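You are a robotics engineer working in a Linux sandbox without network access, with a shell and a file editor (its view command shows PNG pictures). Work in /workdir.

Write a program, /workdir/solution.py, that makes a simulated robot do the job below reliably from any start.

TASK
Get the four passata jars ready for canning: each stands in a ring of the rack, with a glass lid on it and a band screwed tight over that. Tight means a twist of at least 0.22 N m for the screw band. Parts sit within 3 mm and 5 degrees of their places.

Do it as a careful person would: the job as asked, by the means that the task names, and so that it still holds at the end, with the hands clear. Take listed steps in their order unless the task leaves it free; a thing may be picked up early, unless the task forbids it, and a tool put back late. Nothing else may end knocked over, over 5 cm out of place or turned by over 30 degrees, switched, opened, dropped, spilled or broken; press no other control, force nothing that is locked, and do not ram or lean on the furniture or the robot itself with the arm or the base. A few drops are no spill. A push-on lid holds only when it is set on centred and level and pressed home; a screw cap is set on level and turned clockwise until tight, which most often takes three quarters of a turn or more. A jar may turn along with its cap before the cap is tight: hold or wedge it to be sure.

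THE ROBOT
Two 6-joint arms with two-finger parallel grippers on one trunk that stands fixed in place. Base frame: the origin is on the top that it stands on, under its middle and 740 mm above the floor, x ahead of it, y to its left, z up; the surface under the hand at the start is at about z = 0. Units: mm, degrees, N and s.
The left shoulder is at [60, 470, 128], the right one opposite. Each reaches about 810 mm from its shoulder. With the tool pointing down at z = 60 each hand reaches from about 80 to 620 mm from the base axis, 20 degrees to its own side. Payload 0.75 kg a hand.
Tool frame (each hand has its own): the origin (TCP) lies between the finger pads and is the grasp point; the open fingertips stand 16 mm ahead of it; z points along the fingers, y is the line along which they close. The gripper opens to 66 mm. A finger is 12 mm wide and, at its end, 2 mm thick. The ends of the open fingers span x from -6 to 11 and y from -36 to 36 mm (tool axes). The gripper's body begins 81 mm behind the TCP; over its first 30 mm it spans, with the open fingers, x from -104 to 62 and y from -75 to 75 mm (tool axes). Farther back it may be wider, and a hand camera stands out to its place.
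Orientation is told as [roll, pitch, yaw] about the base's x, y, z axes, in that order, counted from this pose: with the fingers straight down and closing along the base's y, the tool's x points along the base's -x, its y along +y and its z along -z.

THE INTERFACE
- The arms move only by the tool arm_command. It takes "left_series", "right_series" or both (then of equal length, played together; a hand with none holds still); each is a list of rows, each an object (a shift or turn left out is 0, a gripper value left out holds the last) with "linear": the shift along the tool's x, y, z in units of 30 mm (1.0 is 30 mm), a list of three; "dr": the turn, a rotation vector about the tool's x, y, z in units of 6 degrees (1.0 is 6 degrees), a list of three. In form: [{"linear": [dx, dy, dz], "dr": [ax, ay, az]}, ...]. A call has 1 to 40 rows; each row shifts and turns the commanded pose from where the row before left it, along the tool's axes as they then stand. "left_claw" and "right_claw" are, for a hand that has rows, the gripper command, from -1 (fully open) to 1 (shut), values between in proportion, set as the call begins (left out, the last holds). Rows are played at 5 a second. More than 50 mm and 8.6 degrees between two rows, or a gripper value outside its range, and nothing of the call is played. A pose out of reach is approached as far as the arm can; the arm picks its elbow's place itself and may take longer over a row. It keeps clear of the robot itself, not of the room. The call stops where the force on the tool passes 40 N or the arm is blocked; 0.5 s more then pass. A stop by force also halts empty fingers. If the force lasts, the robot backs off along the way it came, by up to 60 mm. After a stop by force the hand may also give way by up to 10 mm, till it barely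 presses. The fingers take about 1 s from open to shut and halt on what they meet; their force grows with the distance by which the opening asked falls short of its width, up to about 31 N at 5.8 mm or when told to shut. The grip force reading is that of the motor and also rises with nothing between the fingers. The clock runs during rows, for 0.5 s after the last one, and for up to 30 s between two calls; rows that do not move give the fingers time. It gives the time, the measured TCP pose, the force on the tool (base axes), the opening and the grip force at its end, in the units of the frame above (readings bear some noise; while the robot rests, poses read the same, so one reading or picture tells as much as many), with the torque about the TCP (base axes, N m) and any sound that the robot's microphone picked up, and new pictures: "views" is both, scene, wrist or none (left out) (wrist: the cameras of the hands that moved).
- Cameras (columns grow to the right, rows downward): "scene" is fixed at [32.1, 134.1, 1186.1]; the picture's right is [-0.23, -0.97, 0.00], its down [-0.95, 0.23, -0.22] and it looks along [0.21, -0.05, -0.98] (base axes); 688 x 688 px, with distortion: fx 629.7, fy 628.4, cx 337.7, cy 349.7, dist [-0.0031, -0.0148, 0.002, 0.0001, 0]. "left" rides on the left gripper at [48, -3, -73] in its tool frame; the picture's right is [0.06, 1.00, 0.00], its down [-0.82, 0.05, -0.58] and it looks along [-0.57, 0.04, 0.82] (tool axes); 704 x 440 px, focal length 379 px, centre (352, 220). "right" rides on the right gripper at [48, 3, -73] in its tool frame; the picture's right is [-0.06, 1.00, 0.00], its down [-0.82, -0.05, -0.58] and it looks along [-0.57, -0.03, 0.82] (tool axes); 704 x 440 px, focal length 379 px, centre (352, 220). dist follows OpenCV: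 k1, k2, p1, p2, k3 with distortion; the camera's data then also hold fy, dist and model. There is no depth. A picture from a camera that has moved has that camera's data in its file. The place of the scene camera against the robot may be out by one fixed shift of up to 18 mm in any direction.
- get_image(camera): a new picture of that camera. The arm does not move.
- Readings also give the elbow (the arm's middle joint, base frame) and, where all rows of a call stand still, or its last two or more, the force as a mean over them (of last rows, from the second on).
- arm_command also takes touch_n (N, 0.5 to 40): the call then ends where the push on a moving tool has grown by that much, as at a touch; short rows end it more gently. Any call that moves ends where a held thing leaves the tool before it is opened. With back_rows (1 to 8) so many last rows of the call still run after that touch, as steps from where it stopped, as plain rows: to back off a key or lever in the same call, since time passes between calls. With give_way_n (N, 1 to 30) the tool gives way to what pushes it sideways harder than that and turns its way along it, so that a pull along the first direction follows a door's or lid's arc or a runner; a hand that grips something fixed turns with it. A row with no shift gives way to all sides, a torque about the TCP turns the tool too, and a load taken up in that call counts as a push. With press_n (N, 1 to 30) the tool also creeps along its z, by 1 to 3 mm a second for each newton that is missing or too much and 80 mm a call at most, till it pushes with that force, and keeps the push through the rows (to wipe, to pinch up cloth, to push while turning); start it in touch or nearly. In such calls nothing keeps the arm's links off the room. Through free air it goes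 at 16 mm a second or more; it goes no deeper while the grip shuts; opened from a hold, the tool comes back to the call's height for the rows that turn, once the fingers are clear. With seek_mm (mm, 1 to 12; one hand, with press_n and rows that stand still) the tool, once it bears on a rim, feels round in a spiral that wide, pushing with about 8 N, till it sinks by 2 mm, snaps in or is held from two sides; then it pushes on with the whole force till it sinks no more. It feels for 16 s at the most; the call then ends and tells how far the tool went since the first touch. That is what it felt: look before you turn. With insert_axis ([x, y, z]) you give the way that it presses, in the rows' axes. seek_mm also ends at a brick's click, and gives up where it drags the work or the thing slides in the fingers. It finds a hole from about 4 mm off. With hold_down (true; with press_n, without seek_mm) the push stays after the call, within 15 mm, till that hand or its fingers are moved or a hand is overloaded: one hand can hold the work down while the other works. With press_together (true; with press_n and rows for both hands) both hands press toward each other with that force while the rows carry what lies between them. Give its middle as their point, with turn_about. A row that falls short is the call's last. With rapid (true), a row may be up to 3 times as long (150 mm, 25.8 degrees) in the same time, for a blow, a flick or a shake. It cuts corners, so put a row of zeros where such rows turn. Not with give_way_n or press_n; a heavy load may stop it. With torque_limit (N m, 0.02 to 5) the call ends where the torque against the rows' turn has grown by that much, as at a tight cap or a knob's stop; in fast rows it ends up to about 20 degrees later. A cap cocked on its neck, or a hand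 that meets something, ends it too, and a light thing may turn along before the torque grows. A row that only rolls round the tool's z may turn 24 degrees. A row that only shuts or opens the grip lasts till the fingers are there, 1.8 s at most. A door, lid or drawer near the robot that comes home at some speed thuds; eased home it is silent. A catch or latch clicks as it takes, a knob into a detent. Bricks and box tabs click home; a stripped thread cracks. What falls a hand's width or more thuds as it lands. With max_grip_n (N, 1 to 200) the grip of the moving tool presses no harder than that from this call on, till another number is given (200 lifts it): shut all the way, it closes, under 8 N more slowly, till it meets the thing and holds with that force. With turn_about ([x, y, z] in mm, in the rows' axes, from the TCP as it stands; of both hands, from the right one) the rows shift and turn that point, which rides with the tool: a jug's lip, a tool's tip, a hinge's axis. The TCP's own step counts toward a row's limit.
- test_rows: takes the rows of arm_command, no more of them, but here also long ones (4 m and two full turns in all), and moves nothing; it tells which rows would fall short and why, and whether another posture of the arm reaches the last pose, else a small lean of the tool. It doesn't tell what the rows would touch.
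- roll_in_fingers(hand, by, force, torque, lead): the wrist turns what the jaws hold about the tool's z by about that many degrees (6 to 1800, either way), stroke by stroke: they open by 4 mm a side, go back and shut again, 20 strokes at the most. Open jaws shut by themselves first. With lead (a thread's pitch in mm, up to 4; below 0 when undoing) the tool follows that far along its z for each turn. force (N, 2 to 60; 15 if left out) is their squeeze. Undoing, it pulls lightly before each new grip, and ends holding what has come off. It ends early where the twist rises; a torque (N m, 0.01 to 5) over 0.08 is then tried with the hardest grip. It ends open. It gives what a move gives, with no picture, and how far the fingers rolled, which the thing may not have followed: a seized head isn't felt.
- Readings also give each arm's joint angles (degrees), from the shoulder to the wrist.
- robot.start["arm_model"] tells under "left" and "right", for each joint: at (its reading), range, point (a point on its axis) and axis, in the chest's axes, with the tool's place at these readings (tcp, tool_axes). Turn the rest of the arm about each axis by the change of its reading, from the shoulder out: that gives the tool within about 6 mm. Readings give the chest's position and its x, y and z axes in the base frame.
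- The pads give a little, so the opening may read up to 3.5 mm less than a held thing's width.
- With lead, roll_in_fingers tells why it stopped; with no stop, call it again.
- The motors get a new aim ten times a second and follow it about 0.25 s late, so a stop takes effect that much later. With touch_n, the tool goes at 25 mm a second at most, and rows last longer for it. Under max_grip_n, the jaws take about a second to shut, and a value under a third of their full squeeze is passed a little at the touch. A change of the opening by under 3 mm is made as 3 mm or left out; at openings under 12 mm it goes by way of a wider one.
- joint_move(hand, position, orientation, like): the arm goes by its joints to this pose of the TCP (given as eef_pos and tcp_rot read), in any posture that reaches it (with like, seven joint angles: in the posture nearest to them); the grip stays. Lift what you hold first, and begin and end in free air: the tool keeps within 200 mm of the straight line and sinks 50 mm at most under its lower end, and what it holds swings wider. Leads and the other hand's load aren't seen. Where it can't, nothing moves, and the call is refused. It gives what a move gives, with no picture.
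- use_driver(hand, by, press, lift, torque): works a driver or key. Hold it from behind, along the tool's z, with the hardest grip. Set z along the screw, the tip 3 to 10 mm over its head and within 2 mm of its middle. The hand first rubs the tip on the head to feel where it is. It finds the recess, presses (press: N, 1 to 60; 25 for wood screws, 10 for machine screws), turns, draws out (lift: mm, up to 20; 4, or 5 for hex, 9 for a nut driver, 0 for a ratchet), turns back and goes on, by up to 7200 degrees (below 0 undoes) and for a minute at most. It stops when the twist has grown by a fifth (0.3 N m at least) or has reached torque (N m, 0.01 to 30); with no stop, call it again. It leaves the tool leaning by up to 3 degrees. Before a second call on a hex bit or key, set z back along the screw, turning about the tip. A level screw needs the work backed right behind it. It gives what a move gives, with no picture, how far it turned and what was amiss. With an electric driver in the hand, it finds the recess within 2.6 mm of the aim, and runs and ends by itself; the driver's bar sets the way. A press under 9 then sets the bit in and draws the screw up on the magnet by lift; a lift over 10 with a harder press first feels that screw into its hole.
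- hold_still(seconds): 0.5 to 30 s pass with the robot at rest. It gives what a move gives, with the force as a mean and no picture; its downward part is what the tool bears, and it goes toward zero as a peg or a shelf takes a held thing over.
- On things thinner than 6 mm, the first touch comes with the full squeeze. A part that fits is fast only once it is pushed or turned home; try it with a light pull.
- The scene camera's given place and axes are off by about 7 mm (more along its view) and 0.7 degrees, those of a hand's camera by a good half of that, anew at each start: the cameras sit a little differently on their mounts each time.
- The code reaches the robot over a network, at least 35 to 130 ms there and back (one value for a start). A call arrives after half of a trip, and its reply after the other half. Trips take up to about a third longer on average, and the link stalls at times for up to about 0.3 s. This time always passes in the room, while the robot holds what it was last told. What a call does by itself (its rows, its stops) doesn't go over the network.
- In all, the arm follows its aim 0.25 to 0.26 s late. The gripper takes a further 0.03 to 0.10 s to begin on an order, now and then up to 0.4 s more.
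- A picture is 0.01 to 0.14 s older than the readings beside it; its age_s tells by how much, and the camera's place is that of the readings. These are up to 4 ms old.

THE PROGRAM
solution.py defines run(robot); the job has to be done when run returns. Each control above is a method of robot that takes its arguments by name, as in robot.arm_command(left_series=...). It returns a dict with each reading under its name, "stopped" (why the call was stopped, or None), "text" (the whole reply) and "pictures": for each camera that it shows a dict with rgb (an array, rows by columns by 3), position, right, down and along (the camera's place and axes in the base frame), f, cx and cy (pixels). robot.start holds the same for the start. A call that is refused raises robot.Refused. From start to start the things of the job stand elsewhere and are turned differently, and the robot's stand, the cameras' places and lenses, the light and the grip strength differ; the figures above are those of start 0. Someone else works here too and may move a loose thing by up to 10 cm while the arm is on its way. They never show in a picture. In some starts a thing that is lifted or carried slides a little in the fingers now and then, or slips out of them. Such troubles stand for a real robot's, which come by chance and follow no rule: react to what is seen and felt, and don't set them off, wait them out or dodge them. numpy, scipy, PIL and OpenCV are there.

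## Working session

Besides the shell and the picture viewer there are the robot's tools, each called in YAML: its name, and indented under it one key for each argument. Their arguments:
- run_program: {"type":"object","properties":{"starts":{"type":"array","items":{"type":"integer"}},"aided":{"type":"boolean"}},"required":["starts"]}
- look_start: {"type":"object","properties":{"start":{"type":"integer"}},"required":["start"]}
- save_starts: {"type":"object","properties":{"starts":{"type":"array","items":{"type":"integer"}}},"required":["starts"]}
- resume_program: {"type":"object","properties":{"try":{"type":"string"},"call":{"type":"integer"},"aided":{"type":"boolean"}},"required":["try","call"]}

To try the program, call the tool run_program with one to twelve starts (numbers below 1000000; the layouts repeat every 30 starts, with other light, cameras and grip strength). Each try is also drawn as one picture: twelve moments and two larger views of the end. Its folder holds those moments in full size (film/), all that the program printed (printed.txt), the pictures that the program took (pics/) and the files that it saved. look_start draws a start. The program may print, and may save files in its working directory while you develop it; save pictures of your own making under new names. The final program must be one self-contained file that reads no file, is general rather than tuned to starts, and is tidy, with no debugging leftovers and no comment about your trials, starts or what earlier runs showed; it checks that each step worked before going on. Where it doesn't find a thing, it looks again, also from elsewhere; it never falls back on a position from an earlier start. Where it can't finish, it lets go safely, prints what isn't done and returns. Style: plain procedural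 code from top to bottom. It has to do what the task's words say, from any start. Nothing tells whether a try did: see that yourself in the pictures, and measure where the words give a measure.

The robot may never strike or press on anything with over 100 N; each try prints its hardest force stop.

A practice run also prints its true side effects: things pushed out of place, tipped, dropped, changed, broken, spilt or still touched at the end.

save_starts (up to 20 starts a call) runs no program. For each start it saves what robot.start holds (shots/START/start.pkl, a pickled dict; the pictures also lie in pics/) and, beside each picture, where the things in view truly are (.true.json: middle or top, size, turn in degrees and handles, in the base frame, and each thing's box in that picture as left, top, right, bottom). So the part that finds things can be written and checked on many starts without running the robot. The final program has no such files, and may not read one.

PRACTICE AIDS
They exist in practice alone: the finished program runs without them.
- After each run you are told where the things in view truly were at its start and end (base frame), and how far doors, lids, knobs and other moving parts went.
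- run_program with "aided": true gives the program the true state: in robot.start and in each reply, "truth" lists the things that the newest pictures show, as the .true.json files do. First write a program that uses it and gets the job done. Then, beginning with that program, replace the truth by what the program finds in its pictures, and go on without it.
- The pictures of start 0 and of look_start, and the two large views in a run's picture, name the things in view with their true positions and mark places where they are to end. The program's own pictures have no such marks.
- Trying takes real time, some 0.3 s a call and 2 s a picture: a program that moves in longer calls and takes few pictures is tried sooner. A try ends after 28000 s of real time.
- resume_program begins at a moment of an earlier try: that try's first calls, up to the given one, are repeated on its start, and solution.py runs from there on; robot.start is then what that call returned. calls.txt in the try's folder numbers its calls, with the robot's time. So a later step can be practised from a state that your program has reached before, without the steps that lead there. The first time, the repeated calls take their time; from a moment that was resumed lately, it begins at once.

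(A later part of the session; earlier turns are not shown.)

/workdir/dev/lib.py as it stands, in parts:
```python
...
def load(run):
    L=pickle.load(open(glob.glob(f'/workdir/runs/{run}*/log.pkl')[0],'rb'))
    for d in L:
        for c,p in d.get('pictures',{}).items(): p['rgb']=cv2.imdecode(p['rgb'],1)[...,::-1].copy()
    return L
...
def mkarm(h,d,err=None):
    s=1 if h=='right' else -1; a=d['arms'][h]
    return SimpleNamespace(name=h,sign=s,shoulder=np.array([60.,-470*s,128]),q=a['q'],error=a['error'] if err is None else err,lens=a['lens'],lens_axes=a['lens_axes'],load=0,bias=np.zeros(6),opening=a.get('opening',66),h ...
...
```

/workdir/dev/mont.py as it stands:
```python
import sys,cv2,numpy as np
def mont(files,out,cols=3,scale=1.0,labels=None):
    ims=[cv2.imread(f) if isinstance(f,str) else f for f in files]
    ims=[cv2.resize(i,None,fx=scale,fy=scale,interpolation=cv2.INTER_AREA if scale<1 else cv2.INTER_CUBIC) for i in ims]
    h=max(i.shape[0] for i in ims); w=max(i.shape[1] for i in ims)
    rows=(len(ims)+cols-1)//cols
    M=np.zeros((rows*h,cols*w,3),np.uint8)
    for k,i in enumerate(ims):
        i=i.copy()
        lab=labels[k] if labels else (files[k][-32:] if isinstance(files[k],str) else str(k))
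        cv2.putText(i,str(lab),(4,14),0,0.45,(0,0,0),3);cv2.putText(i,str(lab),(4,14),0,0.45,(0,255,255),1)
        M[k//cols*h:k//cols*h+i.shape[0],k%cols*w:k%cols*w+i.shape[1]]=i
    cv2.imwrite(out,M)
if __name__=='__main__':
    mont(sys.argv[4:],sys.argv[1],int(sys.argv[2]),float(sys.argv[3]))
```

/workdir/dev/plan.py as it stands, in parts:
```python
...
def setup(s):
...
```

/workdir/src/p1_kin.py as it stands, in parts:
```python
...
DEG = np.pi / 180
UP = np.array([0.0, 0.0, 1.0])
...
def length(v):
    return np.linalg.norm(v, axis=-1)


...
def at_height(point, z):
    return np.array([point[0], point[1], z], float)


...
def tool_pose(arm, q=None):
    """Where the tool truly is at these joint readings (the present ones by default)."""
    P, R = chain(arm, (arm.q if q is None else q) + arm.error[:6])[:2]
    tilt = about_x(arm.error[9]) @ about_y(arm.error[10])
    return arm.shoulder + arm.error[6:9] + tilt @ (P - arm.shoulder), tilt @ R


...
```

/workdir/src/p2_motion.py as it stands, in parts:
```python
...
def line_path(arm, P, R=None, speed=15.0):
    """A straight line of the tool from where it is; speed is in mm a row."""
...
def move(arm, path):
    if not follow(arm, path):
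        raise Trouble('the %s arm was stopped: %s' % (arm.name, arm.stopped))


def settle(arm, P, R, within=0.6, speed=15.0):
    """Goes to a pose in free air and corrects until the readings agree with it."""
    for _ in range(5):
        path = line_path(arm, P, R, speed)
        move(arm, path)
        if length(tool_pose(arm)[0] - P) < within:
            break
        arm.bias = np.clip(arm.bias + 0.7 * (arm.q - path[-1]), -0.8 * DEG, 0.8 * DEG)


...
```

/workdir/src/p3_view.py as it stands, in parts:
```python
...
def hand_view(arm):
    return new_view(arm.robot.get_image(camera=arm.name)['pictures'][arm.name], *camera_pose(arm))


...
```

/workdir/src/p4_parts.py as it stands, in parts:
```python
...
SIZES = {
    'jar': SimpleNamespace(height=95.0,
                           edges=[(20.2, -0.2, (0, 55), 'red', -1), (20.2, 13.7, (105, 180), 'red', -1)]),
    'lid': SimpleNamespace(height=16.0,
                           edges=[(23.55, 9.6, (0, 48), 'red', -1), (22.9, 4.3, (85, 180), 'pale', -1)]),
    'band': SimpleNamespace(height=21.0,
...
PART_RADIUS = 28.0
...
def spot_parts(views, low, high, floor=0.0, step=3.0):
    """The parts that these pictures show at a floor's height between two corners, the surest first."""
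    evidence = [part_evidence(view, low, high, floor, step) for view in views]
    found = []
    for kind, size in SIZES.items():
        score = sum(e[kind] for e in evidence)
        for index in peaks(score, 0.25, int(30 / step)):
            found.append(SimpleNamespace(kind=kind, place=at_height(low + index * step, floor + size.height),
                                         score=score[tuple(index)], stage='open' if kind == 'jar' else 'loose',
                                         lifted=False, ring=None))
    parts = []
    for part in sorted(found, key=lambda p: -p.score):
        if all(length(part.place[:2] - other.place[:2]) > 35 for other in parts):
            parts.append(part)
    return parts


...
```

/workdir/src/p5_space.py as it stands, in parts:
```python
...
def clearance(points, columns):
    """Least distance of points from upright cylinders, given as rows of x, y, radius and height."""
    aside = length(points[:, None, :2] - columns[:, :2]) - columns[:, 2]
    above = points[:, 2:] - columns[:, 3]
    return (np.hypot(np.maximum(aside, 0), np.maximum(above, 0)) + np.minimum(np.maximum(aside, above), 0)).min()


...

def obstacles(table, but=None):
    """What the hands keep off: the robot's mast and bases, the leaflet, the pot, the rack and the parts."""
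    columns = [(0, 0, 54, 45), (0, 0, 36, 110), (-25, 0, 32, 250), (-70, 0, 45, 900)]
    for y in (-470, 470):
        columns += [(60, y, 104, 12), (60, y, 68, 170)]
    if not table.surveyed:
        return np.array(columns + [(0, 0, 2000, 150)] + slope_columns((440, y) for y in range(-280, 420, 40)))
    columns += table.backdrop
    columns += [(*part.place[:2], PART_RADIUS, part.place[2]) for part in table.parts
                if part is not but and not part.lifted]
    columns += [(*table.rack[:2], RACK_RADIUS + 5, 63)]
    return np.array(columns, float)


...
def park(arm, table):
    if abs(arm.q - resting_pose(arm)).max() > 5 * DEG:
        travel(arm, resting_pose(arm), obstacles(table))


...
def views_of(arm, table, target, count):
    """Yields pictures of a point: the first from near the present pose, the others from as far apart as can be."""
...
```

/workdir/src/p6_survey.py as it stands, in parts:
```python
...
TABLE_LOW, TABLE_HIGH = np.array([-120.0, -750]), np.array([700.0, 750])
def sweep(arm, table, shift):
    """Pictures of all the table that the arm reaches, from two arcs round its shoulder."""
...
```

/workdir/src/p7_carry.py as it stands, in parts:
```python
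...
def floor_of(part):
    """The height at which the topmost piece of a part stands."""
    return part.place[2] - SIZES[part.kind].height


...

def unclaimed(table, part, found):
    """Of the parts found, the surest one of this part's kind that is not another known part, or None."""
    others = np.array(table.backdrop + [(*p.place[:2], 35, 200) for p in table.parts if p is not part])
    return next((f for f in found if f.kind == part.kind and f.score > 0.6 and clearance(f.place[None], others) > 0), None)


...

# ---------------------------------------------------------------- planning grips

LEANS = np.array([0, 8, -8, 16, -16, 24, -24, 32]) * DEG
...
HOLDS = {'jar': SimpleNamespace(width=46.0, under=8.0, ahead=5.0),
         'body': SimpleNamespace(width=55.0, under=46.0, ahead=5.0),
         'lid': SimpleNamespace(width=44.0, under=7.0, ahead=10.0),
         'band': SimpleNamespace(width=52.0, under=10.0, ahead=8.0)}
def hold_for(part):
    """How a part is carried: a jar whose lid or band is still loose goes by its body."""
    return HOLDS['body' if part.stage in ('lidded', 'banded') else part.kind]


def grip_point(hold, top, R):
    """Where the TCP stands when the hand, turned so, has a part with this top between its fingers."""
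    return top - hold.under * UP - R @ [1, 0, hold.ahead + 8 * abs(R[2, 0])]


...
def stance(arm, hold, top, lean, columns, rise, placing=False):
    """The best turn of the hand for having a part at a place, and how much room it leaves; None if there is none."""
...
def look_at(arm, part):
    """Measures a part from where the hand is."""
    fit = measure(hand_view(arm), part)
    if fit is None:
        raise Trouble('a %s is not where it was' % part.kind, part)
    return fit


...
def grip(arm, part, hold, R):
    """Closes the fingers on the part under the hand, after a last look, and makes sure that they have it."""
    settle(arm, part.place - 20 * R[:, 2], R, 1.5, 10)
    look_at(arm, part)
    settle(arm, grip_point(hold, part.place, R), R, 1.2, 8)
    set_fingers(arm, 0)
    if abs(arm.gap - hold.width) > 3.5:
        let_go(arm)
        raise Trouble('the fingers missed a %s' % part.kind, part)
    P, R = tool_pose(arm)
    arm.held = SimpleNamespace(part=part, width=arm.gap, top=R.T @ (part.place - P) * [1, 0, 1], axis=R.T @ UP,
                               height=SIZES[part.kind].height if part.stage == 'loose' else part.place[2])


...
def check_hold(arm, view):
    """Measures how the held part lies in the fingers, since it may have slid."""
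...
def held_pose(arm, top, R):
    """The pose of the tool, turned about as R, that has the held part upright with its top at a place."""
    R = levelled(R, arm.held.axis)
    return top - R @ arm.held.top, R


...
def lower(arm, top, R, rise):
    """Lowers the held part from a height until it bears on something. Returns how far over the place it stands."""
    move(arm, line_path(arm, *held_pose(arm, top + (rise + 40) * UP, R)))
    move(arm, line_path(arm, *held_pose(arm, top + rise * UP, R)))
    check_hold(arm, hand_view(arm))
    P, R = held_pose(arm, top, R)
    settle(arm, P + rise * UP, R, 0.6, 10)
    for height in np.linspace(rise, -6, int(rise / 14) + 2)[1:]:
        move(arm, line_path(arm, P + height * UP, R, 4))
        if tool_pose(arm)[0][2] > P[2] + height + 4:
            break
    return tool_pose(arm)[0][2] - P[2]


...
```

View /workdir/start0/pics/000_scene.png

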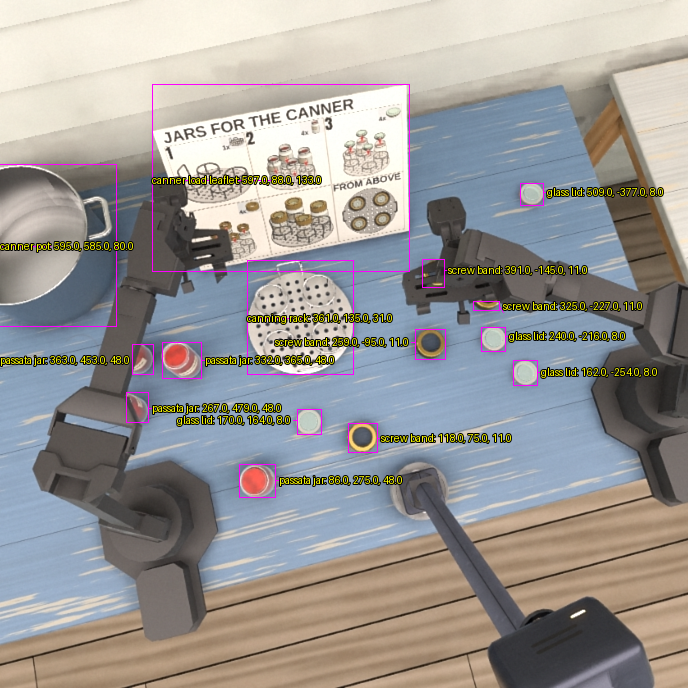

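```bash
cd /workdir; ls runs | tail -8; ls runs/018*; cat runs/018*/printed.txt; cat dev/lib.py; cat dev/plan.py; cat dev/res.py; nproc
```

```text
016_start6
017_start11
017_start15
017_start17
017_start19
017_start22
017_start24
018_start23
calls.txt
film
film.png
log.pkl
pics
printed.txt
solution.py
t 245.1 j4.4 j4.4 j4.0 j3.0 l7.7 l6.4 l5.5 l4.5 b7.2 b6.1 b5.7 b4.6 105
   measure jar open [414.1, 329.5, 95.3] ([0.0, -0.0], np.float64(1.0))
   take left jar merit 22 lean 0 gap 46.9
   lower over 0.0 held [1.7, -0.0, -2.6] 0.1 off [0.7, -1.0] F [0.2, 1.9, 0.4]
t 291.5 call 128 placed [145.7, -6.0, 95.1] jar [143, -9, 48] y83 t0 [0, 95]
   measure lid loose [73.1, -118.2, 15.8] ([0.0, 0.0], np.float64(1.0))
   take right lid merit 21 lean -0 gap 44.5
   measure jar placed [146.3, -7.1, 95.2] ([0.1, -0.1], np.float64(1.0))
   lower over 4.5 held [-0.1, 0.0, 2.5] 0.3 off [0.6, 0.3] F [-0.6, -2.5, 8.8]
   measure lid lidded [147.0, -6.7, 104.0] ([-0.2, -0.2], np.float64(0.92))
t 343.4 call 156 lidded [147.0, -6.7, 104.0] jar [143, -9, 48] y83 t0 [0, 95] | lid [144, -9, 96] y11 t0 [88, 104]
   measure band loose [286.2, -134.3, 21.5] ([0.1, -0.1], np.float64(1.0))
   take right band merit 22 lean -0 gap 53.4
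   measure lid lidded [146.2, -6.3, 103.1] ([0.2, -0.2], np.float64(0.92))
   lower over 0.2 held [2.2, 0.1, -2.2] -0.1 off [1.1, 2.8] F [0.7, 2.1, 4.2]
   measure band banded [147.0, -5.4, 110.3] ([0.2, 0.2], np.float64(1.0))
t 381.7 call 179 banded [147.0, -5.4, 110.3] jar [144, -6, 48] y83 t0 [0, 95] | lid [144, -6, 96] y7 t0 [88, 104] | band [144, -6, 99] y22 t0 [88, 109]
   measure band banded [147.7, -4.0, 110.6] ([0.2, -0.2], np.float64(1.0))
   stroke from z 107.3
   measure band banded [150.2, -7.9, 108.1] ([0.5, -0.0], np.float64(1.0))
   stroke from z 105.2
   measure band banded [152.4, -10.0, 105.5] ([0.2, -0.1], np.float64(0.99))
   stroke from z 102.2
   measure band banded [152.3, -11.3, 104.3] ([0.3, 0.0], np.float64(1.0))
t 498.0 call 222 screwed [152.3, -11.3, 104.3] jar [148, -14, 48] y166 t0 [0, 95] | lid [149, -13, 96] y90 t0 [88, 104] | band [148, -14, 93] y-92 t0 [82, 103]
   measure band screwed [152.5, -11.1, 104.6] ([0.2, 0.1], np.float64(1.0))
   twist True [(-133, 0.08), (-129, 0.13), (-126, 0.14), (-122, 0.45)] 4
   lower over -0.1 held [-0.6, 0.2, -1.5] 0.0 off [2.0, 1.3] F [0.3, -1.4, 2.6]
t 584.1 call 265 tight [154.5, -9.8, 102.9] jar [151, -12, 48] y165 t0 [0, 95] | lid [151, -11, 96] y88 t0 [88, 104] | band [151, -12, 92] y-96 t0 [82, 103]
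   measure band tight [153.7, -8.6, 104.1] ([0.2, -0.0], np.float64(1.0))
   take left band merit 22 lean 0 gap 53.4
   lower over 0.2 held [1.6, -0.1, -1.4] -0.0 off [0.1, -0.1] F [-0.4, 1.0, 0.1]
   measure band tight [319.3, 99.2, 110.5] ([0.0, -0.6], np.float64(1.0))
t 646.2 call 296 racked [319.3, 99.2, 110.5] jar [318, 96, 54] y-171 t0 [6, 101] | lid [318, 96, 102] y112 t0 [94, 110] | band [318, 96, 98] y-73 t0 [88, 109]
import glob,pickle,json,sys,time
exec(''.join(open(f).read() for f in sorted(glob.glob('/workdir/src/p*.py'))))
np.set_printoptions(precision=2,suppress=True,linewidth=170)
sys.path.insert(0,'/workdir/dev')
from mont import mont
from lay import things as true_things
def shot(s): return pickle.load(open(f'/workdir/shots/{s}/start.pkl','rb'))
def load(run):
    L=pickle.load(open(glob.glob(f'/workdir/runs/{run}*/log.pkl')[0],'rb'))
    for d in L:
        for c,p in d.get('pictures',{}).items(): p['rgb']=cv2.imdecode(p['rgb'],1)[...,::-1].copy()
    return L
def pview(p): return new_view(p,np.array(p['position'],float),picture_axes(p))
def mkarm(h,d,err=None):
    s=1 if h=='right' else -1; a=d['arms'][h]
    return SimpleNamespace(name=h,sign=s,shoulder=np.array([60.,-470*s,128]),q=a['q'],error=a['error'] if err is None else err,lens=a['lens'],lens_axes=a['lens_axes'],load=0,bias=np.zeros(6),opening=a.get('opening',66),held=None)
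def views(run,tags=None):
    L=pickle.load(open(glob.glob(f'/workdir/runs/{run}*/log.pkl')[0],'rb')); out=[]
    for d in L:
        if d['call']=='get_image' and d['hand']!='scene' and (tags is None or d['tag'] in tags):
            h=d['hand']; a=mkarm(h,d,L[-1]['arms'][h]['error']); p=dict(d['pictures'][h]); p['rgb']=cv2.imdecode(p['rgb'],1)[...,::-1].copy()
            v=new_view(p,*camera_pose(a)); v.arm=a; v.d=d; out.append(v)
    return out
def bgr(v): return v.rgb[...,::-1].astype(np.uint8).copy()
def all_truth(V):
    T=[]
    for v in V:
        for t in v.d.get('truth',[]):
            if not any(length(np.array(t['centre'])-u['centre'])<5 for u in T): T.append(t)
    return T
def rigid(A,B):
    a,b=A.mean(0),B.mean(0); H=(A-a).T@(B-b); th=np.arctan2(H[0,1]-H[1,0],H[0,0]+H[1,1]); R=about_z(th)[:2,:2]
    return R,b-R@a,th
import sys; sys.path.insert(0,'/workdir/dev')
from lib import *
class Done(Exception): pass
def take(arms,table,plan): global PL; PL=plan; raise Done
def check_rack(*a): pass
import lib; lib.take=take; lib.check_rack=check_rack
def setup(s):
    T=true_things(s); table=SimpleNamespace(surveyed=True,parts=[],backdrop=[],taken=[])
    for t in T:
        k=t['name'].split()[-1]; c=np.array(t['centre'])
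        if k in SIZES: table.parts.append(SimpleNamespace(kind=k,place=at_height(c,SIZES[k].height),stage='open' if k=='jar' else 'loose',lifted=False,ring=None))
        if k=='rack': table.rack=at_height(c,0); table.yaw=t['yaw']*DEG
        if k=='leaflet': table.backdrop=slope_columns((c+about_z((t['yaw']+90)*DEG)@[-100,y,0])[:2] for y in range(-210,211,20))
    if not table.backdrop: table.backdrop=slope_columns((470,y) for y in range(-240,200,20))
    arms=[SimpleNamespace(name=h,sign=g,shoulder=np.array([60.,-470*g,128]),error=np.zeros(17),load=0,opening=66,held=None) for h,g in(('left',-1),('right',1))]
    return arms,table
def desc(p): return '%s%d/%d'%(p.arm.name[0].upper(),round(np.arcsin(-p.take[2,0])/DEG),p.merit)
for s in map(int,sys.argv[1:]):
    arms,table=setup(s); t0=time.time(); out=[]
    for jar in sorted([p for p in table.parts if p.kind=='jar'],key=lambda p:p.place[1]):
      try:
        o=''
        if 1:
            try: bring_to_station(arms,table,jar)
            except Done: jar.place=PL.top; o=desc(PL)
        o+=' (%d,%d)'%tuple(jar.place[:2])
        for k in('lid','band'):
            p=loose_plan(arms,table,jar,jar.place,k); o+=' '+desc(p); table.parts=[q for q in table.parts if q is not p.part]
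        o+=' h%d '%(plan_meeting(arms,table,jar,jar.place).top[2]-103); jar.kind='band'; jar.stage='tight'; jar.place[2]=103
        try: stand_in_ring(arms,table,jar)
        except Done: jar.place=PL.top; jar.ring=int(np.argmin([length(ring_top(table,r)-PL.top) for r in range(4)])); o+=desc(PL)
      except Trouble as e: o+=' '+e.args[0]; table.parts=[q for q in table.parts if q is not jar]
      out.append(o)
    print(s,[(p.kind,p.place[:2].round()) for p in table.parts if p.stage=='loose'],'%.0fs'%(time.time()-t0),' | '.join(out))
import sys; sys.path.insert(0,'/workdir/dev')
from lib import *
R=[]
for f in sorted(glob.glob('/workdir/runs/01[678]*/log.pkl')):
    L=pickle.load(open(f,'rb'))
    for h in('left','right'):
        D=[d for d in L if 'goal' in d and d['hand']==h and not d.get('stopped') and not('19' in f[-12:] and h=='right' and d['n']>266) and not {'lower','screw_down','let_go','twist_tight'}&set(d['stack'])]
        R.append((f[14:25],h,np.array([(d['q']-d['goal']+d['arms'][h]['bias'])/DEG for d in D]),np.array([d['lead'] for d in D]),np.array([d['tau'] for d in D]),np.array([d['dq']/DEG for d in D]),np.array([d['arms'][h]['load'] for d in D])))
pickle.dump(R,open('/tmp/res.pkl','wb'))
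for j in range(6):
    C=[];S=[]
    for f,h,r,l,t,dq,ld in R:
        A=np.c_[np.ones(len(r)),l[:,j],t[:,j]-t[:,j].mean(),l[:,j]*(abs(t[:,j])-abs(t[:,j]).mean())]; big=abs(dq[:,j])>1
        c=np.linalg.lstsq(A[big],r[big,j],rcond=1e-3)[0]; e=r[:,j]-A@c; C.append(c); sm=(abs(dq[:,j])<1)&(abs(dq[:,j])>.1)
        S.append([r[big,j].std(),e[big].std(),e[sm].std(),np.mean(e[sm]*l[sm,j]),e[abs(dq[:,j])<.1].std()])
    print(j,'coef',np.mean(C,0).round(3),'sd',np.std(C,0).round(3),'raw/big/small/smallbias/tiny',np.nanmean(S,0).round(3))
2
```

```bash
cd /workdir; cat > dev/settle.py <<'EOF'
import sys; sys.path.insert(0,'/workdir/dev')
from lib import *
L=pickle.load(open(glob.glob(f'/workdir/runs/{sys.argv[1]}*/log.pkl')[0],'rb'))
for d in L:
    if 'goal' in d and ('lower' in d['stack'] or (len(sys.argv)>2 and 'settle' in d['stack'])):
        h=d['hand']; a=mkarm(h,d)
        e=tool_pose(a,d['q'])[0]-tool_pose(a,d['goal'])[0]
        print(d['n'],h[0],'S' if 'settle' in d['stack'] else ' ',d['tag'][:6],'dq',(d['dq']/DEG).round(2),'res',((d['q']-d['goal'])/DEG).round(2),'bias',(d['arms'][h]['bias']/DEG).round(2)[:5],'e',e.round(1))
EOF
python3 dev/settle.py 018 | cut -c1-220
```

```text
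117 l   open dq [-10.46   0.65  -0.55   0.09  -0.41 -10.41] res [ 0.28 -0.42  0.63 -0.02  0.01  0.08] bias [-0.    0.38 -0.57 -0.09  0.13] e [1.8 3.  0.3]
118 l   open dq [-0.29  1.4   5.46  0.02 -7.08 -0.08] res [ 0.23 -0.29  0.78  0.09 -0.02  0.22] bias [-0.    0.38 -0.57 -0.09  0.13] e [ 1.6  3.7 -1.5]
120 l S open dq [-0.23  0.23 -0.67 -0.09 -0.12 -0.22] res [ 0.2  -0.18  0.35  0.08  0.05  0.2 ] bias [-0.    0.38 -0.57 -0.09  0.13] e [ 1.6  2.  -0.3]
121 l S open dq [-0.2   0.18 -0.35 -0.08 -0.05 -0.2 ] res [ 0.13 -0.04  0.03  0.04  0.16  0.12] bias [ 0.14  0.26 -0.33 -0.04  0.17] e [1.1 0.9 0.2]
122 l S open dq [-0.13  0.04 -0.03 -0.04 -0.16 -0.12] res [ 0.06  0.06 -0.12  0.02  0.17  0.09] bias [ 0.23  0.23 -0.31 -0.01  0.28] e [0.6 0.2 0.1]
123 l   open dq [-0.06  0.56  2.02 -0.02 -2.68 -0.09] res [ 0.05 -0.15  0.24  0.02 -0.16  0.01] bias [ 0.23  0.23 -0.31 -0.01  0.28] e [0.4 0.6 0.1]
124 l   open dq [-0.06  0.9   1.47 -0.02 -2.29 -0.01] res [ 0.03 -0.67 -0.07  0.08 -0.09  0.01] bias [ 0.23  0.23 -0.31 -0.01  0.28] e [ 0.7 -1.   6. ]
141 r   placed dq [10.18  0.05  1.98  0.18 -2.39 10.35] res [-0.18 -0.01  0.07  0.04  0.27 -0.41] bias [ 0.05 -0.01  0.26  0.04 -0.25] e [ 1.1 -1.4 -0.3]
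142 r   placed dq [ 0.19  1.12  5.88 -0.04 -7.33  0.4 ] res [-0.16  0.01  0.11 -0.    0.2  -0.05] bias [ 0.05 -0.01  0.26  0.04 -0.25] e [ 1.1 -1.4 -0.7]
144 r S placed dq [ 0.16  0.18 -0.43  0.    0.18  0.05] res [-0.14 -0.17  0.41  0.01  0.02 -0.04] bias [ 0.05 -0.01  0.26  0.04 -0.25] e [ 0.8 -2.  -0.7]
145 r S placed dq [ 0.14  0.17 -0.41 -0.01 -0.02  0.04] res [-0.12  0.04 -0.09  0.06  0.28 -0.04] bias [-0.05 -0.13  0.55  0.04 -0.24] e [ 0.7 -0.7  0.2]
146 r S placed dq [ 0.12 -0.04  0.09 -0.06 -0.28  0.04] res [ 0.13  0.08 -0.14 -0.25 -0.09  0.17] bias [-0.14 -0.1   0.48  0.09 -0.04] e [-0.1  0.9  0. ]
147 r S placed dq [-0.13 -0.08  0.14  0.25  0.09 -0.17] res [ 0.16  0.06  0.13 -0.26 -0.23  0.03] bias [-0.05 -0.04  0.38 -0.09 -0.1 ] e [-0.3  0.3 -1.2]
148 r S placed dq [-0.16 -0.06 -0.13  0.26  0.23 -0.03] res [ 0.09  0.03  0.11  0.31 -0.06 -0.15] bias [ 0.06  0.    0.48 -0.27 -0.26] e [-1.8  0.  -0.8]
149 r   placed dq [-0.09  0.39  1.16 -0.31 -1.63  0.15] res [-0.07  0.02 -0.09 -0.06  0.24  0.03] bias [ 0.13  0.02  0.56 -0.05 -0.3 ] e [ 0.7 -0.6  0.3]
150 r   placed dq [ 0.07  0.46  1.28  0.06 -1.91 -0.03] res [-0.05 -0.93 -0.56 -0.04  0.73  0.01] bias [ 0.13  0.02  0.56 -0.05 -0.3 ] e [ 0.6  0.3 10.5]
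166 r   lidded dq [10.58  0.76  0.57 -0.1  -1.7  10.55] res [-0.12  0.1  -0.24  0.11 -0.22 -0.13] bias [ 0.13 -0.07  0.39 -0.15 -0.11] e [0.9 1.6 0.4]
167 r   lidded dq [ 0.13  0.79  6.51 -0.11 -6.94  0.13] res [-0.12 -0.06 -0.12  0.1   0.06 -0.05] bias [ 0.13 -0.07  0.39 -0.15 -0.11] e [0.7 0.2 1.1]
169 r S lidded dq [ 0.13  0.07  0.15 -0.1  -0.14  0.05] res [-0.12  0.06  0.02  0.11  0.1  -0.04] bias [ 0.13 -0.07  0.39 -0.15 -0.11] e [ 0.5 -0.6 -0.6]
170 r S lidded dq [ 0.12 -0.06 -0.02 -0.11 -0.1   0.04] res [-0.02  0.02  0.02 -0.11 -0.25  0.13] bias [ 0.04 -0.03  0.4  -0.07 -0.04] e [ 0.7  0.7 -0.3]
171 r S lidded dq [ 0.02 -0.02 -0.02  0.11  0.25 -0.13] res [-0.01  0.01 -0.01 -0.1   0.06  0.02] bias [ 0.03 -0.01  0.41 -0.15 -0.21] e [ 0.4 -0.3 -0. ]
172 r   lidded dq [ 0.01  0.53  1.86  0.1  -2.46 -0.03] res [-0.03 -0.11 -0.16  0.29  0.23 -0.27] bias [ 0.03 -0.01  0.41 -0.15 -0.21] e [-0.7  0.1  1.8]
173 r   lidded dq [ 0.03  0.76  1.86 -0.29 -2.57  0.27] res [-0.07 -0.49 -0.42 -0.   -0.2  -0.26] bias [ 0.03 -0.01  0.41 -0.15 -0.21] e [1.1 2.8 6.2]
250 r   screwe dq [-0.15  0.36  3.58 -0.13 -3.8  -0.15] res [ 0.08 -0.24  0.01  0.15  0.36 -0.31] bias [-0.12  0.11  0.71 -0.13 -0.26] e [-1.4 -1.2  1.9]
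251 r   screwe dq [-0.07  1.28  6.05 -0.15 -7.47  0.32] res [ 0.07 -0.59  0.33  0.15 -0.05 -0.13] bias [-0.12  0.11  0.71 -0.13 -0.26] e [-1.3 -1.   3.1]
253 r S screwe dq [-0.18  0.72 -0.58 -0.13  0.19  0.01] res [ 0.16 -0.3   0.12 -0.06 -0.04  0.04] bias [-0.12  0.11  0.71 -0.13 -0.26] e [-1.2 -0.1  1.9]
254 r S screwe dq [-0.16  0.3  -0.12  0.06  0.04 -0.04] res [ 0.18 -0.28  0.12 -0.06  0.2   0.05] bias [-0.   -0.1   0.79 -0.18 -0.29] e [-1.5 -1.   1.7]
255 r S screwe dq [-0.18  0.28 -0.12  0.06 -0.2  -0.05] res [ 0.15 -0.05  0.08 -0.03 -0.06 -0.01] bias [ 0.12 -0.3   0.8  -0.22 -0.15] e [-1.2  0.1  0. ]
256 r S screwe dq [-0.15  0.05 -0.08  0.03  0.06  0.01] res [ 0.11 -0.07  0.08 -0.09 -0.13 -0.03] bias [ 0.23 -0.34  0.8  -0.24 -0.19] e [-0.6  0.2  0.1]
257 r S screwe dq [-0.11  0.07 -0.08  0.09  0.13  0.03] res [-0.32  0.04  0.02  0.16  0.37 -0.02] bias [ 0.31 -0.38  0.8  -0.31 -0.28] e [ 1.7 -1.7 -0.4]
258 r   screwe dq [ 0.32  0.59  1.91 -0.16 -2.92  0.02] res [-0.27  0.22 -0.29  0.14  0.09 -0.09] bias [ 0.09 -0.36  0.8  -0.19 -0.02] e [ 1.9  0.6 -0.3]
259 r   screwe dq [ 0.27  0.53  2.04 -0.14 -2.59  0.09] res [-0.27 -0.2  -0.84  0.13  0.72 -0.01] bias [ 0.09 -0.36  0.8  -0.19 -0.02] e [2.  1.3 5.9]
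279 l   tight dq [-0.09 -1.34  8.44  0.09 -7.72 -0.05] res [ 0.04  0.43  0.4  -0.1  -0.12  0.12] bias [ 0.01 -0.11  0.11  0.18 -0.03] e [-0.3  0.4 -5.5]
280 l   tight dq [-0.05  0.18  6.34  0.1  -7.22 -0.11] res [ 0.06  0.27 -0.09 -0.17  0.28  0.05] bias [ 0.01 -0.11  0.11  0.18 -0.03] e [-0.4  0.3 -1.6]
282 l S tight dq [-0.06 -0.13 -0.15  0.19 -0.01 -0.05] res [ 0.05  0.12  0.01 -0.1  -0.04  0.1 ] bias [ 0.01 -0.11  0.11  0.18 -0.03] e [ 0.1 -0.1 -1. ]
283 l S tight dq [-0.05 -0.12 -0.01  0.1   0.04 -0.1 ] res [ 0.02  0.1   0.02  0.1  -0.07  0.02] bias [ 0.04 -0.03  0.12  0.11 -0.06] e [ 0.5  0.1 -0.9]
284 l S tight dq [-0.02 -0.1  -0.02 -0.1   0.07 -0.02] res [ 0.02  0.11 -0.01 -0.2   0.22  0.03] bias [ 0.06  0.04  0.14  0.18 -0.11] e [-0.9  0.3 -0.8]
285 l S tight dq [-0.02 -0.11  0.01  0.2  -0.22 -0.03] res [ 0.01  0.07 -0.   -0.01 -0.18  0.02] bias [0.07 0.12 0.13 0.04 0.05] e [ 0.4 -0.5 -0.6]
286 l S tight dq [-0.01 -0.07  0.    0.01  0.18 -0.02] res [ 0.01  0.05  0.01 -0.01 -0.17  0.02] bias [ 0.08  0.17  0.13  0.03 -0.08] e [ 0.3 -0.4 -0.5]
287 l   tight dq [-0.01  0.32  1.73  0.01 -1.95 -0.02] res [ 0.02 -0.31  0.27 -0.    0.14  0.04] bias [ 0.08  0.2   0.14  0.02 -0.19] e [-0.9  1.5  1. ]
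288 l   tight dq [-0.02  0.76  1.35  0.   -2.23 -0.04] res [ 0.01 -0.38  0.27 -0.12  0.24  0.02] bias [ 0.08  0.2   0.14  0.02 -0.19] e [-1.4  1.5  1.6]
289 l   tight dq [-0.02  0.92  1.24  0.11 -2.29 -0.02] res [-0.   -0.26  0.32 -0.02  0.18  0.02] bias [ 0.08  0.2   0.14  0.02 -0.19] e [-1.3  1.7  0.4]
290 l   tight dq [-0.    0.87  1.09  0.02 -2.2  -0.02] res [ 0.01 -0.67 -0.18 -0.01  0.3   0.05] bias [ 0.08  0.2   0.14  0.02 -0.19] e [ 0.1 -0.1  6.2]
```

```bash
cd /workdir; cat > dev/why.py <<'EOF'
import sys; sys.path.insert(0,'/workdir/dev')
s=int(sys.argv[1]); sys.argv=sys.argv[:1]
exec(open('/workdir/dev/plan.py').read())
arms,table=setup(s)
print([ (t['name'],t['centre'],t['yaw']) for t in true_things(s) if 'leaf' in t['name'] or 'rack' in t['name'] or 'pot' in t['name']])
for p in table.parts:
    row=[]
    for lean in LEANS:
        st=[stance(a,hold_for(p),p.place,lean,obstacles(table,p),25) for a in arms]
        row.append('%d:'%round(lean/DEG)+'/'.join('-' if x is None else '%d'%x.room for x in st))
    print(p.kind,p.place[:2],*row)
top=np.array([145,-5,109.])
for lean in LEANS:
    st=[stance(a,HOLDS['band'],top,lean,obstacles(table),70,True) for a in arms]
    print('station',round(lean/DEG),[x and round(x.room) for x in st],end='; ')
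EOF
python3 dev/why.py 17; echo; python3 dev/why.py 20; ls shots/20/pics shots/17/pics
```

```text
[('canning rack', [323.0, -15.0, 31.0], -3.0), ('canner pot', [595.0, 435.0, 80.0], -90.0)]
jar [251. 186.] 0:23/- 8:25/- -8:31/- 16:27/- -16:28/- 24:29/- -24:24/- 32:21/13
lid [ 459. -185.] 0:-/-14 8:-/-13 -8:-/-6 16:-/-14 -16:-/-1 24:-/1 -24:-/0 32:-/2
jar [152. 301.] 0:64/- 8:52/- -8:76/- 16:39/- -16:59/- 24:28/- -24:40/- 32:23/-
lid [ 337. -282.] 0:-/39 8:-/39 -8:-/31 16:-/39 -16:-/25 24:-/38 -24:-/26 32:-/49
jar [334. 184.] 0:22/- 8:29/- -8:23/- 16:25/- -16:25/- 24:35/- -24:26/- 32:31/-
lid [ 250. -441.] 0:-/64 8:-/50 -8:-/77 16:-/37 -16:-/70 24:-/22 -24:-/49 32:-/22
jar [314. 376.] 0:100/- 8:94/- -8:102/- 16:87/- -16:98/- 24:81/- -24:92/- 32:73/-
lid [  90. -104.] 0:37/30 8:29/38 -8:36/23 16:22/43 -16:22/43 24:22/48 -24:13/36 32:23/70
band [ 534. -320.] 0:-/1 8:-/-4 -8:-/12 16:-/5 -16:-/24 24:-/12 -24:-/24 32:-/24
band [ 379. -196.] 0:-/23 8:-/21 -8:-/20 16:-/24 -16:-/21 24:-/29 -24:-/17 32:-/25
band [ 259. -194.] 0:-/41 8:-/40 -8:-/36 16:-/38 -16:-/23 24:-/37 -24:-/24 32:6/31
band [ 456. -459.] 0:-/77 8:-/82 -8:-/72 16:-/85 -16:-/67 24:-/89 -24:-/62 32:-/101
station 0 [45, 45]; station 8 [46, 46]; station -8 [45, 45]; station 16 [47, 46]; station -16 [48, 46]; station 24 [48, 46]; station -24 [64, 36]; station 32 [48, 47]; 
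[('canning rack', [224.0, 114.0, 31.0], 86.0), ('canner load leaflet', [611.0, 132.0, 133.0], -88.0)]
jar [103. 327.] 0:21/- 8:27/- -8:34/- 16:23/- -16:48/- 24:30/- -24:63/- 32:23/-
lid [ 295. -130.] 0:-/29 8:-/32 -8:-/25 16:46/23 -16:-/20 24:42/26 -24:13/23 32:31/30
jar [426. 255.] 0:26/- 8:40/- -8:30/- 16:56/- -16:30/- 24:56/- -24:27/- 32:56/-
lid [ 278. -326.] 0:-/31 8:-/35 -8:-/26 16:-/38 -16:-/22 24:-/40 -24:-/30 32:-/61
jar [443.  91.] 0:30/- 8:38/- -8:33/- 16:39/- -16:35/- 24:39/- -24:39/- 32:40/38
jar [255. 387.] 0:84/- 8:71/- -8:94/- 16:58/- -16:75/- 24:47/- -24:56/- 32:38/-
lid [ 456. -101.] 0:-/23 8:-/15 -8:-/24 16:-/27 -16:-/22 24:-/31 -24:-/24 32:26/33
band [275. -48.] 0:31/30 8:22/23 -8:15/23 16:13/32 -16:8/24 24:9/28 -24:9/31 32:10/23
band [ 557. -186.] 0:-/28 8:-/19 -8:-/21 16:-/23 -16:-/44 24:-/29 -24:-/52 32:-/36
band [ 306. -237.] 0:-/36 8:-/39 -8:-/33 16:-/35 -16:-/29 24:-/30 -24:-/25 32:-/37
band [420.  -7.] 0:-/- 8:21/27 -8:9/23 16:23/24 -16:13/24 24:29/25 -24:30/30 32:25/30
station 0 [29, 35]; station 8 [30, 36]; station -8 [31, 36]; station 16 [30, 37]; station -16 [30, 37]; station 24 [31, 39]; station -24 [30, 30]; station 32 [31, 41]; shots/17/pics:
000_left.json
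000_left.png
000_left.true.json
000_right.json
000_right.png
000_right.true.json
000_scene.json
000_scene.png
000_scene.true.json

shots/20/pics:
000_left.json
000_left.png
000_left.true.json
000_right.json
000_right.png
000_right.true.json
000_scene.json
000_scene.png
000_scene.true.json
```

```bash
cd /workdir; cp -r src /tmp/src_bak_018; python3 - <<'EOF'
import re
def sub(f,a,b,cnt=1):
    s=open(f).read(); assert s.count(a)>=1,(f,a); open(f,'w').write(s.replace(a,b,cnt))

# ---- motion: a step that learns how the arm trails
sub('src/p2_motion.py','''def settle(arm, P, R, within=0.6, speed=15.0):
    """Goes to a pose in free air and corrects until the readings agree with it."""
    for _ in range(5):
        path = line_path(arm, P, R, speed)
        move(arm, path)
        if length(tool_pose(arm)[0] - P) < within:
            break
        arm.bias = np.clip(arm.bias + 0.7 * (arm.q - path[-1]), -0.8 * DEG, 0.8 * DEG)
''','''def step_to(arm, P, R=None, speed=10.0):
    """A straight move through free air, from which it is learnt how far the joints trail. Returns the miss."""
    path = line_path(arm, P, R, speed)
    move(arm, path)
    arm.bias = np.clip(arm.bias + 0.6 * (arm.q - path[-1]), -0.8 * DEG, 0.8 * DEG)
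    return length(tool_pose(arm)[0] - P)


def settle(arm, P, R, within=1.5, speed=10.0):
    """Goes to a pose in free air and corrects its place until the readings agree with it."""
    for attempt in range(4):
        if step_to(arm, P, None if attempt else R, speed) < within:
            break
''')

sub('src/p5_space.py','''def obstacles(table, but=None):
    """What the hands keep off: the robot's mast and bases, the leaflet, the pot, the rack and the parts."""
''','''def other_parts(table, part):
    """The parts that stand on the table, without this one and what lies on or under it."""
    return [p for p in table.parts if not p.lifted and (part is None or length((p.place - part.place)[:2]) > 20)]


def obstacles(table, but=None):
    """What the hands keep off: the robot's mast and bases, the leaflet, the rack and the parts."""
''')
sub('src/p5_space.py','''    columns += [(*part.place[:2], PART_RADIUS, part.place[2]) for part in table.parts
                if part is not but and not part.lifted]
''','''    columns += [(*part.place[:2], PART_RADIUS, part.place[2]) for part in other_parts(table, but)]
''')
sub('src/p4_parts.py',"lifted=False, ring=None))","lifted=False, ring=None, setbacks=0))")

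s=open('src/p7_carry.py').read()
a=s.index('def unclaimed'); b=s.index('# ---------------------------------------------------------------- planning grips')
s=s[:a]+'''def recognise(table, part, views, low, high):
    """Where these pictures agree that a lost part stands, apart from the known ones; None if nowhere."""
    known = np.array(table.backdrop + [(0, 0, 60, 200)] + [(*p.place[:2], 35, 200) for p in other_parts(table, part)])
    for kind, floor in ((part.kind, floor_of(part)), (part.kind if part.stage == 'loose' else 'jar', 0)):
        for found in spot_parts(views, low, high, floor):
            if found.kind == kind and found.score > 1.1 and clearance(found.place[None], known) > 0:
                return found.place if part.stage == 'loose' else at_height(found.place, part.place[2])
    return None


def find_again(arms, table, part):
    """Looks for a part that is not where it was: round that place from several sides, then all over the table."""
    nearest = min(arms, key=lambda arm: length(arm.shoulder - part.place))
    views, place = [], None
    for view in views_of(nearest, table, at_height(part.place, part.place[2] / 2 + 30), 6):
        views.append(view)
        if len(views) >= 3:
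            place = recognise(table, part, views, part.place[:2] - 200, part.place[:2] + 200)
        if place is not None:
            break
    park(nearest, table)
    for shift in (5, -4):
        if place is None:
            views += [view for arm in arms for view in sweep(arm, table, shift)]
            place = recognise(table, part, views, TABLE_LOW, TABLE_HIGH)
    if place is None:
        table.parts = [p for p in table.parts if p is not part]
    else:
        part.place = place


'''+s[b:]
open('src/p7_carry.py','w').write(s)

sub('src/p7_carry.py','''    settle(arm, part.place - 20 * R[:, 2], R, 1.5, 10)
    look_at(arm, part)
    settle(arm, grip_point(hold, part.place, R), R, 1.2, 8)
''','''    step_to(arm, part.place - 20 * R[:, 2], R)
    look_at(arm, part)
    settle(arm, grip_point(hold, part.place, R), R, 1.2, 8)
''')
sub('src/p7_carry.py','''    arm.held = SimpleNamespace(part=part, width=arm.gap, top=R.T @ (part.place - P) * [1, 0, 1], axis=R.T @ UP,
                               height=SIZES[part.kind].height if part.stage == 'loose' else part.place[2])
''','''    arm.held = SimpleNamespace(part=part, hold=hold, width=arm.gap, top=R.T @ (part.place - P) * [1, 0, 1],
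                               axis=R.T @ UP, height=SIZES[part.kind].height if part.stage == 'loose' else part.place[2])
''')
sub('src/p7_carry.py','''    move(arm, line_path(arm, *held_pose(arm, top + (rise + 40) * UP, R)))
    move(arm, line_path(arm, *held_pose(arm, top + rise * UP, R)))
    check_hold(arm, hand_view(arm))
    P, R = held_pose(arm, top, R)
    settle(arm, P + rise * UP, R, 0.6, 10)
    for height in np.linspace(rise, -6, int(rise / 14) + 2)[1:]:
        move(arm, line_path(arm, P + height * UP, R, 4))
''','''    move(arm, line_path(arm, *held_pose(arm, top + (rise + 45) * UP, R)))
    step_to(arm, *held_pose(arm, top + (rise + 21) * UP, R))
    check_hold(arm, hand_view(arm))
    P, R = held_pose(arm, top, R)
    step_to(arm, P + (rise + 14) * UP, R, 4)
    for height in (rise + 7, rise):
        step_to(arm, P + height * UP, speed=4)
    for height in np.linspace(rise, -6, int(rise / 14) + 2)[1:]:
        move(arm, line_path(arm, P + height * UP, speed=4))
''')
EOF
grep -n "settle(" src/*.py
```

```text
src/p2_motion.py:118:def settle(arm, P, R, within=1.5, speed=10.0):
src/p7_carry.py:153:    settle(arm, grip_point(hold, part.place, R), R, 1.2, 8)
src/p8_job.py:146:    settle(upper, *held_pose(upper, meeting.top, R), 1.5)
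src/p8_job.py:150:    settle(holder, body - 50 * meeting.axes[:, 2], meeting.axes, 1.5, 20)
src/p8_job.py:151:    settle(holder, body - 4 * meeting.axes[:, 2], meeting.axes, 1.5, 10)
```

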